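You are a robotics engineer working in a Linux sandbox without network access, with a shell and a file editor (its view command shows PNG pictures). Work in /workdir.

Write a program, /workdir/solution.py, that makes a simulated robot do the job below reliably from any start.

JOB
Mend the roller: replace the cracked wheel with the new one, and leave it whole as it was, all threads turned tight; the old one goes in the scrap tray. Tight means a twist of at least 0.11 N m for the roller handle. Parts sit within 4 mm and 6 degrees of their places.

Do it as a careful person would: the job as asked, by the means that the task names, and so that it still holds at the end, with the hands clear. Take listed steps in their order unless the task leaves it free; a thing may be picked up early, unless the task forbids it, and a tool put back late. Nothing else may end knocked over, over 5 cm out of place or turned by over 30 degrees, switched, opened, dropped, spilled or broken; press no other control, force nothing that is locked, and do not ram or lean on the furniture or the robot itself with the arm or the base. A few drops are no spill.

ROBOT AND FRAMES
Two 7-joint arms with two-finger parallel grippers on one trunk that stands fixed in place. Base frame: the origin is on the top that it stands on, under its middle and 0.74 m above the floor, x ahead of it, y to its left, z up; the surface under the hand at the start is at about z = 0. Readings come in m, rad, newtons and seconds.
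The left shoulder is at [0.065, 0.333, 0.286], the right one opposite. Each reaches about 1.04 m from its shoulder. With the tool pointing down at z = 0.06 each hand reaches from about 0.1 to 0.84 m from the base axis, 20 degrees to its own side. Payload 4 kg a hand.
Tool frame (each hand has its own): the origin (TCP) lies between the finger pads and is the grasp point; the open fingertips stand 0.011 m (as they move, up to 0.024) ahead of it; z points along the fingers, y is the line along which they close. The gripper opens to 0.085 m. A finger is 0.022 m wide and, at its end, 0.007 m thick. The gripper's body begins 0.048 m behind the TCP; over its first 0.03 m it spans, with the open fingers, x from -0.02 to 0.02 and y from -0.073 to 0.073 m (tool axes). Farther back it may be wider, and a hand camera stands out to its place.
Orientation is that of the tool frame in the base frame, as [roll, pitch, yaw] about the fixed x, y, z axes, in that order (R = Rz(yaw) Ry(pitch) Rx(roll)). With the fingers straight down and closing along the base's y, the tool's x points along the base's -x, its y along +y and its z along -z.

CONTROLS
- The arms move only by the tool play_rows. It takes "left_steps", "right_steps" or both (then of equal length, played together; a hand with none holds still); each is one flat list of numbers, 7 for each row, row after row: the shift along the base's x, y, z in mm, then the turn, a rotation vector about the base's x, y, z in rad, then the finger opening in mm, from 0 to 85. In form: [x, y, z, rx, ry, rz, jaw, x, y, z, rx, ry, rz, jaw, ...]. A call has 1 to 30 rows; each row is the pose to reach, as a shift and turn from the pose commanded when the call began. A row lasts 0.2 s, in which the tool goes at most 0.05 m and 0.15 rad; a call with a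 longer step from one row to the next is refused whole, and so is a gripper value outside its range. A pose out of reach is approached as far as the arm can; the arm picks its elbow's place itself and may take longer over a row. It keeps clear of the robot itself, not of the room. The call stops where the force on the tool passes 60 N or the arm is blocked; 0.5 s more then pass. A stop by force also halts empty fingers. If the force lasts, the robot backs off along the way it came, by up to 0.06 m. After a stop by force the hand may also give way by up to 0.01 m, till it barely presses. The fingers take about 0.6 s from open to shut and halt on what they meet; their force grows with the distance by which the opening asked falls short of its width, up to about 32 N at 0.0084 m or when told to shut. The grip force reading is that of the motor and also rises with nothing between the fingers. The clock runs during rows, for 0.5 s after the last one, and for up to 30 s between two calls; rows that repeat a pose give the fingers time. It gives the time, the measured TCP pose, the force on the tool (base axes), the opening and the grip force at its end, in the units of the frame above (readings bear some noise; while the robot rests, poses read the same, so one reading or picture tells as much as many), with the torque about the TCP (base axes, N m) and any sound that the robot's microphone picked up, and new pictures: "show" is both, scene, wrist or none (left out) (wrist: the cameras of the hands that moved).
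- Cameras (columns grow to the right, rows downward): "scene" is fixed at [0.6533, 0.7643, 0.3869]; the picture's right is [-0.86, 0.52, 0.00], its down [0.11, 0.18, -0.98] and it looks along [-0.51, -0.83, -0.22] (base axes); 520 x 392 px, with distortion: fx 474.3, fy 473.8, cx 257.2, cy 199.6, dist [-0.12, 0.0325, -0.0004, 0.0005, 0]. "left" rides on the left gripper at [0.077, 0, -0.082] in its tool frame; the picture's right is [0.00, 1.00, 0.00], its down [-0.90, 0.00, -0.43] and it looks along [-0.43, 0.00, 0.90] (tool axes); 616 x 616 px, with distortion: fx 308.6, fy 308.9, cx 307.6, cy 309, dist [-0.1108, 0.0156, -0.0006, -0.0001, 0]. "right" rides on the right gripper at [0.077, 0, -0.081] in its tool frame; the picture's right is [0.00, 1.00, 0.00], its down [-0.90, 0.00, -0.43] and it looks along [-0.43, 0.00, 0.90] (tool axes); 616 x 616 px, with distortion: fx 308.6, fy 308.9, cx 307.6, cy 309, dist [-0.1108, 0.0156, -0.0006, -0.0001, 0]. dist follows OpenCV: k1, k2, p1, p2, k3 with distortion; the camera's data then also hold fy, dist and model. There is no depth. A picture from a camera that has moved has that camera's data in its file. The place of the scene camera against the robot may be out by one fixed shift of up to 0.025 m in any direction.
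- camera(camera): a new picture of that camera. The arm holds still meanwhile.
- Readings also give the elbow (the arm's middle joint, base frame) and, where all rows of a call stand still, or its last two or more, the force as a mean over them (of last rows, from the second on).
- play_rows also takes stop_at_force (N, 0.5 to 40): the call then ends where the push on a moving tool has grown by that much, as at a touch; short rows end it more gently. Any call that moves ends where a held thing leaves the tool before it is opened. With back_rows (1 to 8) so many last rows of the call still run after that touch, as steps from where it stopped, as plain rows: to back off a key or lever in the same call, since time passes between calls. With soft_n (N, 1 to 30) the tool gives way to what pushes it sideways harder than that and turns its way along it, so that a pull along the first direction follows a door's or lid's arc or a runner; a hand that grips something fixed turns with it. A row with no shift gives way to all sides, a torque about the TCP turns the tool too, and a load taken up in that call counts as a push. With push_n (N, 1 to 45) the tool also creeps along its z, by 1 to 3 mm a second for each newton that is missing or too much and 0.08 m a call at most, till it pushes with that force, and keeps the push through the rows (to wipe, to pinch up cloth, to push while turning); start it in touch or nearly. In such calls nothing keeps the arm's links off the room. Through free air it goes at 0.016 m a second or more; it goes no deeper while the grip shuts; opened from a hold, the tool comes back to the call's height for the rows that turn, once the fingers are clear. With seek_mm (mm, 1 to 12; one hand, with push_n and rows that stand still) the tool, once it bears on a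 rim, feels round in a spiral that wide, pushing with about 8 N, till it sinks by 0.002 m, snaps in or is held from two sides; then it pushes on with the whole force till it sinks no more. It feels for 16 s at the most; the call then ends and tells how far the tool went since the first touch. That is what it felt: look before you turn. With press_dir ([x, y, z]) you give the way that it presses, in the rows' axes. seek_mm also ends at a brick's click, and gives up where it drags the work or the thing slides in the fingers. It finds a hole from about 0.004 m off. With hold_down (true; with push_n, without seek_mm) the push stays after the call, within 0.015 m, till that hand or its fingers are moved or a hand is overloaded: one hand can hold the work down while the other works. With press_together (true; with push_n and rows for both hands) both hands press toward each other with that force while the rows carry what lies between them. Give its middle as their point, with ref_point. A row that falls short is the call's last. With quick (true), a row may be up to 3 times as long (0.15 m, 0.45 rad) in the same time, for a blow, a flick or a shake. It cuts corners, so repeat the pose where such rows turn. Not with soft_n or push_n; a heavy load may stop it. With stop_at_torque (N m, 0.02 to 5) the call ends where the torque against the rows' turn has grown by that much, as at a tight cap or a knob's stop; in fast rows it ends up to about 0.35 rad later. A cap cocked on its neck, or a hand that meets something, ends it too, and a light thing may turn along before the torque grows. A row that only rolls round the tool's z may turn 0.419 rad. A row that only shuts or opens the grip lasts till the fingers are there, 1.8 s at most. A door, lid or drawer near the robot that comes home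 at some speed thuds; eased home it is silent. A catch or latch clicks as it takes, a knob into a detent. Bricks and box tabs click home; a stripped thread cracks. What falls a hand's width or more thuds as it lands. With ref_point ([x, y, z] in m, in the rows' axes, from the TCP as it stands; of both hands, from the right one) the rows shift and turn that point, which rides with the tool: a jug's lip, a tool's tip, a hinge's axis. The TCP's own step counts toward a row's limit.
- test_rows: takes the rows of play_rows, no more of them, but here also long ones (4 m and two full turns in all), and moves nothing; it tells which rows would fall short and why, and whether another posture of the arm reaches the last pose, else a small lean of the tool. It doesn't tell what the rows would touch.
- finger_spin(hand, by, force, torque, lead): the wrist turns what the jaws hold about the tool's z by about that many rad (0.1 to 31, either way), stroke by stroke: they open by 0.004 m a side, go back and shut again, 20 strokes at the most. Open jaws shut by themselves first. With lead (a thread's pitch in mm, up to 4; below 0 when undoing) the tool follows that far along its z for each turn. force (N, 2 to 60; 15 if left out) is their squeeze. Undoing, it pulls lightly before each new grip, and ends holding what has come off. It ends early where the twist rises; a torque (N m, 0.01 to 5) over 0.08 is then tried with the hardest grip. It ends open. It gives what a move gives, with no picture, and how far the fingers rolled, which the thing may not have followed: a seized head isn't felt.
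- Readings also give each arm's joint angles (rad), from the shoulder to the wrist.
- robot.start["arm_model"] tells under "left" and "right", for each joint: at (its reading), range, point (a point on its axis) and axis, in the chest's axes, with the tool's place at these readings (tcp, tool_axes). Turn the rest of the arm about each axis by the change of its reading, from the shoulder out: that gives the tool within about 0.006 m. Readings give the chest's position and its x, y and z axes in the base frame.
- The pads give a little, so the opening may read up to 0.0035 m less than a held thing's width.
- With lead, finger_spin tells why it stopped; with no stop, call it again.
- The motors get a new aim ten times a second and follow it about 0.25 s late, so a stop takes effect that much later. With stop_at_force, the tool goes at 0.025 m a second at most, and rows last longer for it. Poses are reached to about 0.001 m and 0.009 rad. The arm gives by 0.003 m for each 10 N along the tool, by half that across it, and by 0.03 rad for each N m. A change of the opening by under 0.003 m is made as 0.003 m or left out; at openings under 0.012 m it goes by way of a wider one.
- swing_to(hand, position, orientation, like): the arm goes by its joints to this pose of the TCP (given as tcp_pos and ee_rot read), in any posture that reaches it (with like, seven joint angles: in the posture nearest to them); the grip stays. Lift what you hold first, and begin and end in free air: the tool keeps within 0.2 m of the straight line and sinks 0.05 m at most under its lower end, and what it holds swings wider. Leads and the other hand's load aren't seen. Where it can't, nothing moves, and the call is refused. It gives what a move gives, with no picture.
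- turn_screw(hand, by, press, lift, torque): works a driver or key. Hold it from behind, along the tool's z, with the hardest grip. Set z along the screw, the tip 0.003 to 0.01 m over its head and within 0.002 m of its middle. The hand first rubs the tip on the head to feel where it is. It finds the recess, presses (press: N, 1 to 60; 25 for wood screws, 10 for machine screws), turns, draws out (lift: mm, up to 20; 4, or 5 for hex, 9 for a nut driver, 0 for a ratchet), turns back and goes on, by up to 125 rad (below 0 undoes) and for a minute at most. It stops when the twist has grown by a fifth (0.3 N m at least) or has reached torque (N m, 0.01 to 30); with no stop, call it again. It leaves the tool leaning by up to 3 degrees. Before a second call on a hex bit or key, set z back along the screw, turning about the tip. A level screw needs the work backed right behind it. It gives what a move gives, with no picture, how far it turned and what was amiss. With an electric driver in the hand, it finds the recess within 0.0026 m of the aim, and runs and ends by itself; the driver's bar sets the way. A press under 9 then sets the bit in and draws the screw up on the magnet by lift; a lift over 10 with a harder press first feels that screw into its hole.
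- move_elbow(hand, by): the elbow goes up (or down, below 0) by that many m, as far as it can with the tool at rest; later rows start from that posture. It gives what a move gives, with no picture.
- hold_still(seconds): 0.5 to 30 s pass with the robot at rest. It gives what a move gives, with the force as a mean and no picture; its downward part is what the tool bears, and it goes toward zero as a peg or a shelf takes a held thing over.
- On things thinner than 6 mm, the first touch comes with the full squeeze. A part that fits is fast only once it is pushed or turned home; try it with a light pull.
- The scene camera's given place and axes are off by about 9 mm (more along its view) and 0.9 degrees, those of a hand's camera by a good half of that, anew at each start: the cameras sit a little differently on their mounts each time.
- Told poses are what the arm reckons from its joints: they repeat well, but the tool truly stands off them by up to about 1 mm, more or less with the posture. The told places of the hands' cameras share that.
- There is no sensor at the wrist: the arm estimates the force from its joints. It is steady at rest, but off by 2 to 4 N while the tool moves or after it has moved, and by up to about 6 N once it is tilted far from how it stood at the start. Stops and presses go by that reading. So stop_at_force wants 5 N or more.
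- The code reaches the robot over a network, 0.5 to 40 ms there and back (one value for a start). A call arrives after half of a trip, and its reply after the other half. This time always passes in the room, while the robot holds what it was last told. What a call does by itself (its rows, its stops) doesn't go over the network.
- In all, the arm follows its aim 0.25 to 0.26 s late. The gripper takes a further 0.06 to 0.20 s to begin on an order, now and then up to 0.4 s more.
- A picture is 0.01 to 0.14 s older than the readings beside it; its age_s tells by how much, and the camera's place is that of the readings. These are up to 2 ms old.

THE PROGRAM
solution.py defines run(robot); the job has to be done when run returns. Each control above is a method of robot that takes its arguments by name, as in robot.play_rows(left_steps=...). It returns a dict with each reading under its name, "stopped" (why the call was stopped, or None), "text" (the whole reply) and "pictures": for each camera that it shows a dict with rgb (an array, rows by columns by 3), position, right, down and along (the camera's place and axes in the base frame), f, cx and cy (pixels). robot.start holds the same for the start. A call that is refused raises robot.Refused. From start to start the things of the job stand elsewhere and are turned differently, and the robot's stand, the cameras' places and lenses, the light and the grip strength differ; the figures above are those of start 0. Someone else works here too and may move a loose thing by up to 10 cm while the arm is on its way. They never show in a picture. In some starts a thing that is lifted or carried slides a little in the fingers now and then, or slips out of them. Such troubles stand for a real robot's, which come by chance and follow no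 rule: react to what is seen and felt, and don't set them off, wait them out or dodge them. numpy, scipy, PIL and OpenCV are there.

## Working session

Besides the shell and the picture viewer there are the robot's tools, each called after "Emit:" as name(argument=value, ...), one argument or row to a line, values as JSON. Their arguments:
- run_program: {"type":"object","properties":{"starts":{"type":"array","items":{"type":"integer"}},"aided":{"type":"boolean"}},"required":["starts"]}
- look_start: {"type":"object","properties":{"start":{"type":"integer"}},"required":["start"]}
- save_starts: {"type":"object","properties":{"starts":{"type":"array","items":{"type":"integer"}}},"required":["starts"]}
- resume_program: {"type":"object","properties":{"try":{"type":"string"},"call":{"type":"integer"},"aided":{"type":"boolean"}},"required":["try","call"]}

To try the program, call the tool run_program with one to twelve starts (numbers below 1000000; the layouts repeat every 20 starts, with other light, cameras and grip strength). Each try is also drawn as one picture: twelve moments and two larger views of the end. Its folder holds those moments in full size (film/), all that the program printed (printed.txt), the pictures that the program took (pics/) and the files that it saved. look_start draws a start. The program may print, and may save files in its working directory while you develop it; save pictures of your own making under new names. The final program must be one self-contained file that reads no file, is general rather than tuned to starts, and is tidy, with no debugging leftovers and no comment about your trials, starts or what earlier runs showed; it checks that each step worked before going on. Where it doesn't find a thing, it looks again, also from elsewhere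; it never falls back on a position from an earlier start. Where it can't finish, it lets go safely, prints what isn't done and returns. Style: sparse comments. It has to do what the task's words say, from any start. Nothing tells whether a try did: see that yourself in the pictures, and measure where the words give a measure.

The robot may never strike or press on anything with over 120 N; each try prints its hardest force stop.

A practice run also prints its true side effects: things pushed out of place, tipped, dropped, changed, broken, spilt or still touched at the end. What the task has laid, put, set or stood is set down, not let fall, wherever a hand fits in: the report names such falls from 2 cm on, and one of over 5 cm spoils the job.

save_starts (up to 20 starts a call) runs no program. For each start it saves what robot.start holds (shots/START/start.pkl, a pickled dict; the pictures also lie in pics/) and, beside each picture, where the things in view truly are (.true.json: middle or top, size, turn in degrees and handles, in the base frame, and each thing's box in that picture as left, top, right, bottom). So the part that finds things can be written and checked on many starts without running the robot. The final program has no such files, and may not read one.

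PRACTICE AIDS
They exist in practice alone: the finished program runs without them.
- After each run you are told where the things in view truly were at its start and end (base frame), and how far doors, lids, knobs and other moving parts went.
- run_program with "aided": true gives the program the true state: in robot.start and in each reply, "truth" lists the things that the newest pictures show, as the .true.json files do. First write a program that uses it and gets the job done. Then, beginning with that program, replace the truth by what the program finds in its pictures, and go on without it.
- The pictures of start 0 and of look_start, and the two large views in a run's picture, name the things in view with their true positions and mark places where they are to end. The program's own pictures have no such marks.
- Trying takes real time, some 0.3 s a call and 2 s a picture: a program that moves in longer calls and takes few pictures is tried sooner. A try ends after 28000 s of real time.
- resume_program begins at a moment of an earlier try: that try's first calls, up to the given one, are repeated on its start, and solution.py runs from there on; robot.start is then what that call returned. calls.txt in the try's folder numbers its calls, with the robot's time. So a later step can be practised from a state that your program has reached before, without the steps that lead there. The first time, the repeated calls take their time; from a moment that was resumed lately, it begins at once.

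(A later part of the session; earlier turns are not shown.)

```bash
cd /workdir; ls; wc -l dev/*.py; cat dev/build.sh; cat dev/a_vision.py
```

```text
__pycache__
dev
pics
runs
shots
solution.py
start0
tmp
   335 dev/a_vision.py
   312 dev/b_motion.py
   672 dev/c_job.py
    19 dev/e1.py
    30 dev/e2.py
    44 dev/e3.py
    39 dev/e4.py
    34 dev/e5.py
    39 dev/lib0.py
    49 dev/lib1.py
    11 dev/mont.py
    20 dev/ov.py
    46 dev/shape.py
    51 dev/shape2.py
    10 dev/t1.py
    28 dev/t2.py
    23 dev/t3.py
     4 dev/t4.py
    46 dev/t_util.py
    41 dev/vis0.py
    82 dev/z_log.py
  1935 total
#!/bin/sh
cd /workdir
if [ "$1" = final ]; then cat dev/a_vision.py dev/b_motion.py dev/c_job.py > solution.py; else cat dev/a_vision.py dev/b_motion.py dev/c_job.py dev/z_log.py $1 > solution.py; fi
python3 -m py_compile solution.py && wc -l solution.py
"""Mends the dough roller: handle off, parts off down to the cracked wheel, new wheel on, all back, handle tight."""
import itertools

import cv2
import numpy as np
from scipy.ndimage import map_coordinates, maximum_filter
from scipy.spatial.transform import Rotation as Rot

rad = np.radians
norm = np.linalg.norm
UP = np.array([0.0, 0.0, 1.0])
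SPIKE_STEP = rad(36)
MOUNT_SPREAD = np.array([0.004, 0.004, 0.005, 0.01, 0.01, 0.01])
CELL = 0.002
GRID = np.stack(np.meshgrid(np.arange(-0.2, 1.0, CELL), np.arange(-0.85, 0.85, CELL), indexing='ij'), -1)


def wrap(angle, period=2 * np.pi):
    return (angle + period / 2) % period - period / 2


def about(x=0.0, y=0.0, z=0.0):
    return Rot.from_euler('xyz', [x, y, z]).as_matrix()


def heading(vector):
    return np.arctan2(vector[1], vector[0])


def at(place, z):
    return np.array([place[0], place[1], z])


def apart(a, b):
    return np.hypot(a[0] - b[0], a[1] - b[1])


def lathe(profile, sides=48):
    """Corners, in m, of a round solid given as (radius, height) pairs in mm."""
    a = np.arange(sides) * 2 * np.pi / sides
    return np.concatenate([np.c_[r * np.cos(a), r * np.sin(a), np.full(sides, z)] for r, z in profile]) / 1000


def disc(radius):
    return lathe([(radius - 0.85, -6), (radius, -5.15), (radius, 5.15), (radius - 0.85, 6)])


class Shape:
    """A kind of part: convex solids about its middle, the colour mix that outlines it, and how it is gripped."""

    def __init__(self, solids, tint, width, jaw, depth):
        self.solids, self.tint, self.width, self.jaw, self.depth = solids, tint, width, jaw, depth
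        self.corners = np.concatenate(solids)
        self.half = self.corners[:, 2].max()
        self.radius = self.corners[:, 0].max()


SPIKE = lathe([(3.95, 18), (1.6, 27.45), (0.9, 28.05)], 16)[:, [2, 0, 1]]
WHEEL = Shape([disc(19.1)] + [SPIKE @ about(z=k * SPIKE_STEP).T for k in range(10)], None, 0.0543, 0.070, 0.011)
SPACER = Shape([disc(11.7)], (-1.7, 0, 1), 0.0228, 0.040, 0.019)
HANDLE = Shape([lathe([(14.5, -35), (14.95, -32), (11.3, -26.9)]),
                lathe([(11.3, -26.9), (12.55, -10), (13.2, 10.3), (12.3, 28.5), (7.75, 35)])], (1, -1, 0), 0.0264, 0.046, 0.021)
SEATS = [0.0902 + 0.01185 * k for k in range(9)]
HANDLE_SEAT = 0.229
STUD_TOP = 0.207
TRAY_SIZE = np.array([0.130, 0.110])
TRAY_RIM, TRAY_FLOOR = 0.025, 0.004


def finger_length(opening):
    return np.interp(opening, [0.025, 0.055, 0.070, 0.085], [0.0248, 0.0205, 0.0165, 0.011])


class Camera:
    """A camera's colour balance, and how it truly sits on its mount: a shift and a turn in its own axes."""

    def __init__(self, picture):
        colours = picture['rgb'][::4, ::4].reshape(-1, 3) + 1.0
        tones = colours / colours.mean(1, keepdims=True)
        greyish = (colours.max(1) < 245) & (colours.min(1) > 60) & (np.ptp(tones, axis=1) < 0.3)
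        self.balance = np.float32(1 / np.median(tones[greyish], 0) if greyish.any() else np.ones(3))
        self.mount = np.zeros(6)
        self.calibrated = False


class View:
    def __init__(self, picture, camera):
        self.lens, self.camera = picture, camera
        self.place = np.array(picture['position'], float)
        self.axes = Rot.from_matrix(np.column_stack([picture[k] for k in ('right', 'down', 'along')])).as_matrix()
        self.rgb = cv2.GaussianBlur(picture['rgb'] * camera.balance, (0, 0), 0.7)
        self.usable = np.pad(np.ones(np.subtract(self.rgb.shape[:2], 6), np.uint8), 3)

    def pixels(self, points, mount=None):
        mount = self.camera.mount if mount is None else mount
        q = (points - self.place - self.axes @ mount[:3]) @ (self.axes @ Rot.from_rotvec(mount[3:]).as_matrix())
        x, y = (np.clip(q[..., k] / np.maximum(q[..., 2], 1e-3), -2.5, 2.5) for k in (0, 1))
        k1, k2, p1, p2, k3 = self.lens['dist']
        r = np.minimum(x * x + y * y, 3.0)
        gain = 1 + r * (k1 + r * (k2 + r * k3))
        u = self.lens['f'] * (x * gain + 2 * p1 * x * y + p2 * (r + 2 * x * x)) + self.lens['cx']
        v = self.lens['fy'] * (y * gain + 2 * p2 * x * y + p1 * (r + 2 * y * y)) + self.lens['cy']
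        return np.where(q[..., 2:] > 1e-3, np.stack([u, v], -1), -1e4)

    def hide(self, points):
        cv2.fillConvexPoly(self.usable, cv2.convexHull(np.round(self.pixels(points)).astype(np.int32)), 0)

    def hide_fingers(self, tcp, axes, opening):
        gap, tip = opening / 2 - 0.0012, finger_length(opening) + 0.0015
        pad = [(0.0125, gap, tip), (0.0125, gap + 0.011, tip), (0.0125, gap, tip - 0.04), (0.0125, gap + 0.018, tip - 0.04)]
        link = [(0.019, gap + 0.003, tip - 0.034), (0.019, gap + 0.024, tip - 0.036), (0.02, 0.008, -0.06), (0.02, 0.07, -0.06)]
        palm = [(0.02, 0.0, -0.052), (0.02, 0.05, -0.052), (0.035, 0.0, -0.07), (0.035, 0.07, -0.07)]
        for side in (1, -1):
            for corners in (pad, link, palm):
                self.hide(tcp + np.concatenate([np.multiply(corners, (x, side, 1)) for x in (1, -1)]) @ axes.T)

    def shows(self, uv):
        return map_coordinates(self.usable, [uv[..., 1], uv[..., 0]], order=0) > 0

    def flat(self, image, z, grid=GRID):
        """The image as laid out on the level plane at z, and where that plane is in sight."""
        uv = self.pixels(np.dstack([grid, np.full(grid.shape[:2], z)])).astype(np.float32)
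        near = norm(grid - self.place[:2], axis=2) < 1.5 * (self.place[2] - z)
        return (cv2.remap(image, uv, None, cv2.INTER_LINEAR, borderMode=cv2.BORDER_REPLICATE),
                near & (cv2.remap(self.usable, uv, None, cv2.INTER_NEAREST) > 0))

    def contrast(self, a, b):
        return (self.rgb[..., a] - self.rgb[..., b]) / (self.rgb[..., a] + self.rgb[..., b] + 10)

    def red(self):
        return (np.minimum(self.contrast(0, 1), self.contrast(0, 2)) > 0.36).astype(np.float32)

    def blue(self):
        return ((self.contrast(2, 0) > 0.18) & (self.rgb[..., 0] < 90)).astype(np.float32)

    def bare(self):
        """Pixels of plain grey table top."""
        shade = cv2.GaussianBlur(np.log(self.rgb + 25), (0, 0), 1.3)
        slope = np.hypot(cv2.Sobel(shade, -1, 1, 0), cv2.Sobel(shade, -1, 0, 1)).max(2) / 8
        warm = cv2.blur(self.contrast(0, 2), (5, 5))
        return ((slope < 0.03) & (warm < 0.11)).astype(np.float32)


def outline(shape, view, centre, turn):
    """Points of the shape, in its own axes, that lie on its outline in the view, with outward normals in the picture."""
    hulls = []
    for solid in shape.solids:
        uv = view.pixels(centre + solid @ turn.T)
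        order = cv2.convexHull(uv.astype(np.float32), returnPoints=False).ravel()
        side = np.roll(uv[order], -1, 0) - uv[order]
        length = norm(side, axis=1) + 1e-9
        hulls.append((solid[order], uv[order], side, length, side[:, ::-1] * (1, -1) / length[:, None]))
    points, normals = [], []
    for k, (corner, start, side, length, normal) in enumerate(hulls):
        run = np.r_[0, np.cumsum(length)]
        along = np.arange(1.0, run[-1], 2.5)
        i = np.searchsorted(run, along) - 1
        share = ((along - run[i]) / length[i])[:, None]
        uv = start[i] + side[i] * share
        keep = np.ones(len(i), bool)
        for _, other, _, _, facing in hulls[:k] + hulls[k + 1:]:
            keep &= (uv @ facing.T - (other * facing).sum(1)).max(1) > 0.5
        points.append((corner[i] * (1 - share) + np.roll(corner, -1, 0)[i] * share)[keep])
        normals.append(normal[i][keep])
    return np.concatenate(points), np.concatenate(normals)


def step_out(shape, view, uv, direction):
    """How much the colour changes over one pixel in the given direction, as it would on leaving the shape."""
    ahead, behind = (cv2.remap(view.rgb, (uv + s * direction).astype(np.float32), None, cv2.INTER_LINEAR,
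                               borderMode=cv2.BORDER_REPLICATE) for s in (0.5, -0.5))
    return norm(behind - ahead, axis=2) / np.sqrt(3) if shape.tint is None else (behind - ahead) @ np.float32(shape.tint)


def best_shift(shape, view, centre, turn, slack):
    points, normals = outline(shape, view, centre, turn)
    if len(points) < 8:
        return 0.0, np.zeros(2)
    every = max(1, len(points) // 90)
    uv, normals = view.pixels(centre + points[::every] @ turn.T), normals[::every, None]
    span = min(45.0, slack * view.lens['f'] / norm(centre - view.place))
    steps = np.linspace(-span, span, 2 * int(span / 1.5 + 1) + 1)
    shifts = np.stack(np.meshgrid(steps, steps), -1).reshape(-1, 2)
    uv = uv[:, None] + shifts
    across = step_out(shape, view, uv, normals) - abs(step_out(shape, view, uv, normals[..., ::-1] * (1, -1)))
    score = (np.clip(across / 6, -0.3, 1) * view.shows(uv)).mean(0)
    return score.max(), shifts[score.argmax()]


def find_edges(shape, view, centre, turn, shift, reach):
    points, normals = outline(shape, view, centre, turn)
    uv = view.pixels(centre + points @ turn.T) + shift
    seen = view.shows(uv)
    if seen.sum() < 8:
        return None
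    points, normals, uv = points[seen], normals[seen], uv[seen]
    offsets = np.arange(-reach - 0.5, reach + 0.6, 0.5)
    step = step_out(shape, view, uv[:, None] + normals[:, None] * offsets[:, None], normals[:, None])
    i = step[:, 1:-1].argmax(1) + 1
    a, b, c = (step[np.arange(len(i)), i + k] for k in (-1, 0, 1))
    offset = offsets[i] + 0.5 * np.clip(0.5 * (a - c) / np.minimum(a - 2 * b + c, -1e-6), -1, 1)
    return view, points, normals, uv + normals * offset[:, None], (b > 3) & (b >= a) & (b >= c), seen.mean()


class Fit:
    """The pose in which a shape's outline lies on the edges of the views.

    It starts from the best of the given turns, within slack of the centre. spread is the doubt about shift and turn,
    in the shape's own axes. quality is the share of the outline that was found.
    """

    def __init__(self, shape, views, centre, turns, spread, slack, calibrate=False):
        self.shape, self.centre, self.quality = shape, np.array(centre, float), 0.0
        trials = [[best_shift(shape, view, self.centre, turn, slack) for view in views] for turn in turns]
        best = int(np.argmax([sum(score for score, _ in trial) for trial in trials]))
        self.turn, self.mount = turns[best], views[0].camera.mount
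        shifts = [shift for _, shift in trials[best]]
        start, weight = (self.centre, self.turn), np.r_[spread, MOUNT_SPREAD if calibrate else []] ** -2.0
        x = np.r_[np.zeros(6), self.mount if calibrate else []]

        def unpack(x):
            return (start[0] + start[1] @ x[:3], start[1] @ Rot.from_rotvec(x[3:6]).as_matrix(),
                    x[6:] if calibrate else None)

        def misses(x):
            centre, turn, mount = unpack(x)
            return np.concatenate([((view.pixels(centre + points @ turn.T, mount) - found) * normals).sum(1)
                                   for view, points, normals, found, _, _ in edges])

        for reach, scales in ((3.5, (20, 6, 2, 1)), (3, (1, 0.7)), (2.5, (0.7, 0.5)), (2.5, (0.5, 0.5))):
            edges = [find_edges(shape, view, self.centre, self.turn, shift, reach) for view, shift in zip(views, shifts)]
            edges = [e for e in edges if e]
            if not edges:
                return
            clear = np.concatenate([e[4] for e in edges])
            for scale in scales:
                miss = misses(x)
                slopes = np.column_stack([(misses(x + 1e-6 * unit) - miss) / 1e-6 for unit in np.eye(len(x))])
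                weighted = slopes.T * (clear / (1 + (miss / scale) ** 2))
                x = x - np.linalg.solve(weighted @ slopes + np.diag(weight), weighted @ miss + weight * x)
            self.centre, self.turn, mount = unpack(x)
            self.mount = mount if calibrate else self.mount
            shifts = [view.pixels(self.centre, self.mount) - view.pixels(self.centre) for view in views]
        found = np.split(clear & (abs(misses(x)) < 1.0), np.cumsum([len(e[1]) for e in edges])[:-1])
        shares = [hit.mean() * min(1.0, e[5] / 0.45) for hit, e in zip(found, edges)]
        self.quality = float(np.sum(shares) / len(views))

    @property
    def yaw(self):
        return heading(self.turn[:, 0])

    @property
    def tilt(self):
        return np.arccos(min(1.0, abs(self.turn[2, 2])))


def peaks(score, least, spacing=0.03):
    tops = np.argwhere((score >= least) & (score == maximum_filter(score, int(2 * spacing / CELL) + 1)))
    kept = []
    for i, j in sorted(tops.tolist(), key=lambda ij: -score[ij[0], ij[1]]):
        if all(apart(GRID[i, j], GRID[other]) > spacing for other in kept):
            kept.append((i, j))
    return [GRID[ij] for ij in kept]


def ring(inner, outer, waves=0):
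    span = int(outer / CELL) + 1
    x, y = np.mgrid[-span:span + 1, -span:span + 1] * CELL
    inside = (np.hypot(x, y) >= inner) & (np.hypot(x, y) <= outer)
    return inside * np.exp(1j * waves * np.arctan2(y, x)) / inside.sum()


def mean_over(image, kernel):
    return cv2.filter2D(image.astype(np.float32), -1, kernel.real.astype(np.float32))


def swing_over(image, kernel):
    return np.sqrt(np.maximum(mean_over(image ** 2, kernel) - mean_over(image, kernel) ** 2, 0))


def likeness(shape, view):
    """For each place on the table, how much the view looks like the shape there; over 1 is worth a closer look."""
    if shape is WHEEL:
        grey, seen = view.flat(view.rgb.mean(2), 0.009)
        fine = grey - cv2.GaussianBlur(grey, (0, 0), 2)
        band, star, hub = ring(0.0205, 0.027), ring(0.0205, 0.027, 10), ring(0.009, 0.015)
        spikes = np.hypot(mean_over(fine, star), mean_over(fine, star * 1j)) / (swing_over(fine, band) + 1.5)
        bore = mean_over(grey, hub - np.pad(ring(0, 0.003), 6)) / (swing_over(grey, hub) + 2)
        return cv2.dilate(spikes, np.ones((3, 3))) * np.clip(bore / 3, 0, 1) * (mean_over(seen, band) > 0.7) / 0.29
    colour, seen = view.flat(view.red() if shape is HANDLE else view.blue(), 0.009 if shape is SPACER else 0.02)
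    return 4.5 * (mean_over(colour * seen, ring(0, 0.025 if shape is HANDLE else 0.014)) - mean_over(colour, ring(0.05, 0.06)))


def roller_sightings(views):
    """Places where the views agree on a red handle over a red foot, likeliest first."""
    grid, score = GRID[::2, ::2], 0
    for view in views:
        red = cv2.GaussianBlur(view.red(), (0, 0), 3) if view.lens['f'] < view.rgb.shape[1] * 0.7 else \
            0.5 * cv2.GaussianBlur(cv2.dilate(view.red(), np.ones((15, 25))), (0, 0), 4)
        for z, weight in ((0.205, 1), (0.22, 1), (0.235, 1), (0.25, 1), (0.17, -0.5), (0.29, -0.5)):
            uv = view.pixels(np.dstack([grid, np.full(grid.shape[:2], z)]))
            score = score + weight * map_coordinates(red, [uv[..., 1], uv[..., 0]], order=1)
    score = cv2.resize(cv2.GaussianBlur(score, (0, 0), 1), GRID.shape[1::-1])
    return peaks(score, 1.5, 0.06)


def tray_likeness(slopes, yaw):
    axes = about(z=yaw)[:2, :2]
    local, sides = np.moveaxis(np.mgrid[-45:46, -45:46] * CELL, 0, -1) @ axes, []
    for k in (0, 1):
        edge = 0
        for gx, gy, seen in slopes:
            across, along = (abs(gx * float(axes[0, i]) + gy * float(axes[1, i])) for i in (k, 1 - k))
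            edge = edge + cv2.dilate(np.clip((across - 2 * along) / 0.06, 0, 1), np.ones((2, 2))) * seen
        edge = edge / np.maximum(sum(seen for _, _, seen in slopes), 1)
        for sign in (1, -1):
            rim, beyond = ((abs(sign * local[..., k] - TRAY_SIZE[k] / 2 - out) < 0.002)
                           & (abs(local[..., 1 - k]) < TRAY_SIZE[1 - k] / 2 - 0.012) for out in (-0.002, 0.018))
            sides.append(mean_over(edge, rim / rim.sum() - 0.5 * beyond / beyond.sum()))
    return (np.mean(sides, 0) + np.min(sides, 0)) / 2


def find_tray(views, near, within):
    """Middle and yaw of the tray, by its four straight rims; None if the views do not show it."""
    low, high = (np.clip(((near[:2] + s * (within + 0.1) - GRID[0, 0]) / CELL).astype(int), 0, None) for s in (-1, 1))
    grid, slopes = GRID[low[0]:high[0], low[1]:high[1]], []
    for view in views:
        shade, seen = view.flat(np.log(view.rgb.mean(2) + 25), TRAY_RIM - 0.002, grid)
        slopes.append((cv2.Sobel(shade, -1, 0, 1) / 8, cv2.Sobel(shade, -1, 1, 0) / 8, seen))
    best, found = 0.45, None
    for yaw in rad(np.arange(0, 180, 6)):
        score = tray_likeness(slopes, yaw) * (norm(grid - near[:2], axis=2) < within)
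        if score.max() > best:
            best, found = score.max(), (grid[np.unravel_index(score.argmax(), score.shape)], yaw)
    return found
```

```bash
cd /workdir; cat dev/b_motion.py
```

```text
class Failed(Exception):
    """A step cannot be finished."""


class Astray(Exception):
    """A part is not where it was taken to be."""


# A hand pose is [x, y, z, roll, tilt, azimuth]: azimuth is the side that the camera is on, tilt raises that side.
def axes_of(poses):
    poses = np.asarray(poses)
    return Rot.from_euler('xyz', poses[..., 3:] * (1, -1, 1) + (np.pi, 0, 0)).as_matrix()


def pose_of(place, axes):
    roll, pitch, yaw = Rot.from_matrix(axes).as_euler('xyz')
    return np.r_[place, wrap(roll - np.pi), -pitch, yaw]


def raised(pose, z):
    return np.r_[pose[:2], z, pose[3:]]


def moved(pose, shift):
    return np.r_[pose[:3] + shift, pose[3:]]


def level(angle):
    return np.array([np.cos(angle), np.sin(angle), 0.0])


def circle(count):
    return np.arange(count) * 2 * np.pi / count


def column(place, radius, top, bottom=-1.0):
    return [place[0], place[1], radius, bottom, top]


def gaps(balls, columns):
    """Distance from each ball (x, y, z, radius) to the nearest upright column."""
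    balls, columns = balls[..., None, :], np.asarray(columns)
    beside = np.hypot(balls[..., 0] - columns[:, 0], balls[..., 1] - columns[:, 1]) - columns[:, 2]
    over = np.maximum(balls[..., 2] - columns[:, 4], columns[:, 3] - balls[..., 2])
    outside = np.hypot(np.maximum(beside, 0), np.maximum(over, 0)) + np.minimum(np.maximum(beside, over), 0)
    return (outside - balls[..., 3]).min(-1)


def between(start, way, step, turn):
    poses = []
    for end in way:
        count = int(max(1, np.ceil(norm((end - start)[:3]) / step), np.ceil(norm((end - start)[3:]) / turn)))
        poses += [start + (end - start) * k / count for k in range(1, count + 1)]
        start = end
    return np.array(poses)


class Arm:
    UPPER, FORE, HAND = 0.421, 0.314, 0.3095
    LENS, LENS_PITCH = np.array([0.077, 0.0, -0.082]), rad(25.5)

    def __init__(self, robot, side, room):
        self.robot, self.side, self.room = robot, side, room
        model = robot.start['arm_model'][side]
        self.shoulder = np.add(robot.start['chest position'], model['point'][1])
        self.sense = -np.sign(np.dot(model['axis'][6], model['tool_axes'][2]))
        self.swivel = np.sign(model['axis'][0][2])
        self.camera = Camera(robot.start['pictures'][side])
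        self.jaw, self.load = 0.085, None
        self.read(robot.start)

    def bearing(self, pose):
        return heading(pose[:3] - self.HAND * axes_of(pose)[:, 2] - self.shoulder)

    def unwound(self, pose, roll=0.0):
        middle = self.bearing(pose) + roll
        return np.r_[pose[:5], middle + wrap(pose[5] - middle)]

    def read(self, reply):
        self.axes = about(*reply[self.side + '_ee_rot'])
        self.angles = reply[self.side + '_joint angles']
        self.pose = self.unwound(pose_of(reply[self.side + '_tcp_pos'], self.axes), self.sense * self.angles[6])
        self.opening, self.elbow = reply[self.side + '_opening'], np.array(reply[self.side + '_elbow'])
        return reply.get('stopped') or ''

    def view(self, picture):
        view = View(picture, self.camera)
        view.hide_fingers(self.pose[:3], self.axes, self.opening)
        return view

    def look(self):
        self.rows([self.pose])
        return self.view(self.robot.camera(camera=self.side)['pictures'][self.side])

    def joints(self, poses):
        """Wrist and raised elbow for each pose, and how near it comes to the arm's limits (inf: beyond them)."""
        along = axes_of(poses)[:, :, 2]
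        wrist = poses[:, :3] - self.HAND * along
        out = wrist - self.shoulder
        span, bearing = norm(out, axis=1), np.arctan2(out[:, 1], out[:, 0])
        rise = np.arcsin(out[:, 2] / span) + np.arccos(
            np.clip((self.UPPER ** 2 + span ** 2 - self.FORE ** 2) / (2 * self.UPPER * span), -1, 1))
        elbow = self.shoulder + self.UPPER * np.c_[np.cos(rise) * np.cos(bearing), np.cos(rise) * np.sin(bearing), np.sin(rise)]
        bend = np.arccos(np.clip(((wrist - elbow) * along).sum(1) / norm(wrist - elbow, axis=1), -1, 1))
        roll = abs(poses[:, 5] - bearing)
        strain = 20 * np.maximum(abs(span - 0.49) - 0.21, 0) + 3 * np.maximum(bend - 1.8, 0) + 0.3 * (roll / 2) ** 4
        beyond = (span < 0.245) | (span > 0.727) | (bend > 2.02) | (roll > 2.85) | (abs(bearing) > 2.2)
        return wrist, elbow, np.where(beyond, np.inf, strain)

    def balls(self, poses, opening=None):
        """The hand, the forearm and the load as balls (x, y, z, radius); the first five are camera and gripper body."""
        opening = opening or (self.load.shape.width if self.load else max(self.jaw, self.opening))
        gap, tip = opening / 2, finger_length(opening)
        local = [(0.08, 0, -0.095, 0.03), (0.05, 0, -0.12, 0.025), (0, 0, -0.085, 0.04)]
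        local += [(0, side * (0.6 * gap + 0.028), -0.05, 0.02) for side in (1, -1)]
        local += [(0, side * (gap + 0.01), tip - 0.035, 0.015) for side in (1, -1)]
        local += [(x, side * (gap + 0.004), tip - 0.005, 0.005) for side in (1, -1) for x in (0.006, -0.006)]
        local += [(0, 0, -back, 0.047) for back in np.arange(0.13, 0.32, 0.045)]
        if self.load:
            shape = self.load.shape
            rim = lathe([(1000 * shape.radius, 1000 * z) for z in (-shape.half, shape.half)], 8)
            local += [(*point, 0.001) for point in self.load.offset + rim @ self.load.attitude.T]
        local = np.array(local)
        wrist, elbow, _ = self.joints(poses)
        centres = np.concatenate([poses[:, None, :3] + local[:, :3] @ axes_of(poses).transpose(0, 2, 1),
                                  np.linspace(wrist, elbow, 6, axis=1)[:, 1:]], 1)
        return np.dstack([centres, np.tile(np.r_[local[:, 3], [0.05] * 5], (len(poses), 1))])

    def steps(self, poses):
        turns = Rot.from_matrix(axes_of(poses) @ self.axes.T).as_rotvec()
        rows = np.c_[(np.array(poses)[:, :3] - self.pose[:3]) * 1000, turns, np.full(len(poses), self.jaw * 1000)]
        return {self.side + '_steps': rows.ravel().tolist()}

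    def allowed(self, way):
        poses = between(self.pose, way, 0.4, 0.7)
        try:
            return 'every row is in reach' in self.robot.test_rows(**self.steps(poses))['text']
        except self.robot.Refused:
            return False

    def route(self, goal, columns):
        """The lowest clear way to the goal: up, across and down."""
        lowest = max(self.pose[2], goal[2], 0.25 if apart(self.pose, goal) > 0.13 else 0)
        needed = min(0.02, gaps(self.balls(np.array([self.pose, goal])), columns).min()) - 0.003
        for swerve in (0, 0.1, -0.1):
            for z in lowest + np.array([0, 0.03, 0.06, 0.1, 0.16, 0.22]):
                middle = raised((self.pose + goal) / 2, z)
                way = [raised(self.pose, z), moved(middle, swerve * level(self.bearing(middle))), raised(goal, z), goal]
                poses = between(self.pose, way, 0.015, 0.12)
                free = np.isfinite(self.joints(poses)[2]) | (norm(poses - self.pose, axis=1) < 0.05)
                if free.all() and gaps(self.balls(poses), columns).min() > needed:
                    return way
        return None

    def ranked(self, options, ignore=None, opening=None):
        """Options are (cost, poses, ...). Those that the hand has reach and room for, best first."""
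        if not options:
            return []
        ways = np.array([option[1] for option in options])
        count, length = ways.shape[:2]
        middle = np.array([self.bearing(way[0]) for way in ways])
        ways[:, :, 5] += (middle + wrap(ways[:, 0, 5] - middle) - ways[:, 0, 5])[:, None]
        poses = ways.reshape(-1, 6)
        balls = self.balls(poses, opening)
        gap = np.minimum(gaps(balls, self.room.columns(self, ignore)).min(1), (balls[:, :5, 2] - balls[:, :5, 3]).min(1) * 3)
        cost = self.joints(poses)[2] + np.where(gap < 0.001, np.inf, 40 * np.maximum(0.025 - gap, 0))
        cost = (cost + self.room.risk(balls)).reshape(count, length).max(1) + 0.08 * abs(ways[:, 0, 5] - self.pose[5])
        cost += [option[0] for option in options]
        return [(cost[i], ways[i], *options[i][2:]) for i in np.argsort(cost) if np.isfinite(cost[i])]

    def reach(self, options, ignore=None, opening=None):
        """Goes to the first pose of the best option that works, and gives that option; None if none does."""
        tested = 0
        for option in self.ranked(options, ignore, opening)[:40]:
            way = self.route(option[1][0], self.room.columns(self))
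            if way is None:
                continue
            if self.allowed(way + list(option[1][1:])) and self.go(*way):
                return option
            tested += 1
            if tested == 12:
                break
        return None

    def rows(self, poses, **stops):
        stopped = self.read(self.robot.play_rows(**self.steps(poses), **stops))
        if self.load and 'left the tool' in stopped:
            self.read(self.robot.hold_still(seconds=1.0))
        if self.load and self.opening < 0.012:
            part, self.load = self.load, None
            part.centre = self.pose[:3].copy()
            raise Astray(f'the {part.name} slipped from the fingers')
        return stopped

    def go(self, *way, step=0.035, touch=None):
        """Moves through the poses, with touch only until it meets something; tells whether it arrived."""
        poses = between(self.pose, way, step, 0.13)
        for i in range(0, len(poses), 22):
            stopped = self.rows(poses[i:i + 22], **({'stop_at_force': touch} if touch else {}))
            if stopped or norm((self.pose - poses[i:i + 22][-1])[:3]) > 0.006:
                return False
        return abs(wrap(self.pose[3:] - poses[-1][3:])).max() < 0.06

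    def settle(self, pose):
        for _ in range(3):
            if norm((self.pose - pose)[:3]) > 0.0004 or norm((self.pose - pose)[3:]) > 0.008:
                self.go(pose, step=0.02)
        return norm((self.pose - pose)[:3]) < 0.002

    def lift(self, z):
        if self.pose[2] < z:
            self.go(raised(self.pose, z), step=0.015)

    def set_jaw(self, opening):
        self.jaw = opening
        for _ in range(3):
            before = self.opening
            self.rows([self.pose] * 2)
            if abs(self.opening - opening) < 0.003 or (opening == 0 and abs(self.opening - before) < 0.001):
                break

    def straighten(self):
        """Brings an elbow that has wandered sideways back over the line from shoulder to wrist."""
        high = raised(self.pose, max(self.pose[2], 0.34))
        if norm(self.elbow - self.joints(self.pose[None])[1][0]) < 0.1 and abs(self.angles[0]) < 2.0:
            return
        if not (self.allowed([high]) and self.go(high)):
            self.read(self.robot.move_elbow(hand=self.side, by=0.3))
            return
        bearing = self.bearing(self.pose)
        like = [self.swivel * bearing, self.angles[1], 0, self.angles[3], 0, self.angles[5], self.sense * (self.pose[5] - bearing)]
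        try:
            self.read(self.robot.swing_to(hand=self.side, position=self.pose[:3].tolist(), like=[float(a) for a in like],
                                          orientation=Rot.from_matrix(self.axes).as_euler('xyz').tolist()))
        except self.robot.Refused:
            pass


class Part:
    def __init__(self, name, shape, seat, cracked=False):
        self.name, self.shape, self.seat, self.cracked = name, shape, seat, cracked
        self.centre, self.turn, self.on_axle = None, np.eye(3), False
        self.offset, self.attitude = None, None

    @property
    def lying(self):
        return abs(self.turn[2, 2]) < 0.7

    def take(self, fit, on_axle):
        self.centre, self.turn, self.on_axle = fit.centre, fit.turn, on_axle

    def corners(self, margin=1.0):
        return self.centre + margin * self.shape.corners @ self.turn.T


class Room:
    """What is known to stand where, and how much of the table has been seen to be bare."""

    def __init__(self):
        self.arms, self.parts, self.axle, self.tray = [], [], None, None
        self.bare = np.zeros(GRID.shape[:2], bool)
        self.space = np.zeros(GRID.shape[:2], np.float32)
        self.open = np.zeros(GRID.shape[:2], bool)

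    def learn(self, view):
        bare, seen = view.flat(view.bare(), 0.0)
        self.bare |= cv2.erode(np.uint8((bare > 0.9) & seen), np.ones((5, 5))) > 0
        _, labels = cv2.connectedComponents(np.uint8(self.bare), connectivity=4)
        around = norm(GRID - self.axle[:2], axis=2)
        sizes = np.bincount(labels[around < 0.2])
        table = np.isin(labels, np.flatnonzero(sizes > 1000)) & self.bare
        self.space = cv2.distanceTransform(np.uint8(table), cv2.DIST_L2, 3) * CELL
        home = (abs(GRID[..., 0] - 0.28) < 0.3) & (abs(GRID[..., 1]) < 0.46)
        self.open = home | (around < 0.33) | (cv2.dilate(np.uint8(self.space > 0.05), np.ones((11, 11))) > 0)

    @staticmethod
    def value(chart, places):
        cells = (np.asarray(places)[..., :2] - GRID[0, 0]) / CELL
        return map_coordinates(chart.astype(np.float32), [np.atleast_1d(cells[..., k]) for k in (0, 1)], order=0)

    def risk(self, balls):
        """Cost of having the hand low over what was not seen to be bare, or anywhere that a wall might be."""
        hand = balls[:, :5]
        low = np.maximum(hand[..., 3] - self.value(self.space, hand), 0) * (hand[..., 2] - hand[..., 3] < 0.27)
        return 8 * low.sum(1) + 3 * (self.value(self.open, balls[:, [0, 2, 15]]) == 0).any(1)

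    def trunk(self):
        columns = [column((0, 0), 0.05, 0.045)] + [column(arm.shoulder, 0.055, 0.35) for arm in self.arms]
        columns += [column((x, 0), 0.032, 0.1) for x in (0.045, 0.0, -0.045, -0.09)]
        return columns + [column((-0.26 * (z - 0.1), 0), 0.03, z + 0.03, z - 0.03) for z in np.arange(0.13, 0.7, 0.06)]

    def columns(self, mover=None, ignore=None):
        columns = self.trunk() + [column(self.axle, 0.058, 0.046)]
        if ignore is None or not ignore.on_axle:
            columns += [column(self.axle, 0.029, 0.192), column(self.axle, 0.006, STUD_TOP)]
        for part in self.parts:
            if part.centre is not None and part is not ignore and not any(arm.load is part for arm in self.arms) \
                    and not (part.on_axle and ignore and ignore.on_axle):
                radius = max(part.shape.radius, part.shape.half) if part.lying else part.shape.radius
                columns.append(column(part.centre, radius, part.corners()[:, 2].max()))
        if self.tray:
            edge = np.array([(s, t)[::k] for s in (-1, 1) for t in np.linspace(-1, 1, 9) for k in (1, -1)]) * (TRAY_SIZE / 2 - 0.003)
            columns += [column(place, 0.005, TRAY_RIM) for place in self.tray[0] + edge @ about(z=self.tray[1])[:2, :2].T]
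        for arm in self.arms:
            if mover and arm is not mover:
                columns += [column(ball, ball[3] + 0.01, ball[2] + ball[3], ball[2] - ball[3]) for ball in arm.balls(arm.pose[None])[0]]
        return columns

    def in_tray(self, place, margin):
        return bool(self.tray) and (abs((place[:2] - self.tray[0]) @ about(z=self.tray[1])[:2, :2]) < TRAY_SIZE / 2 - margin).all()
```

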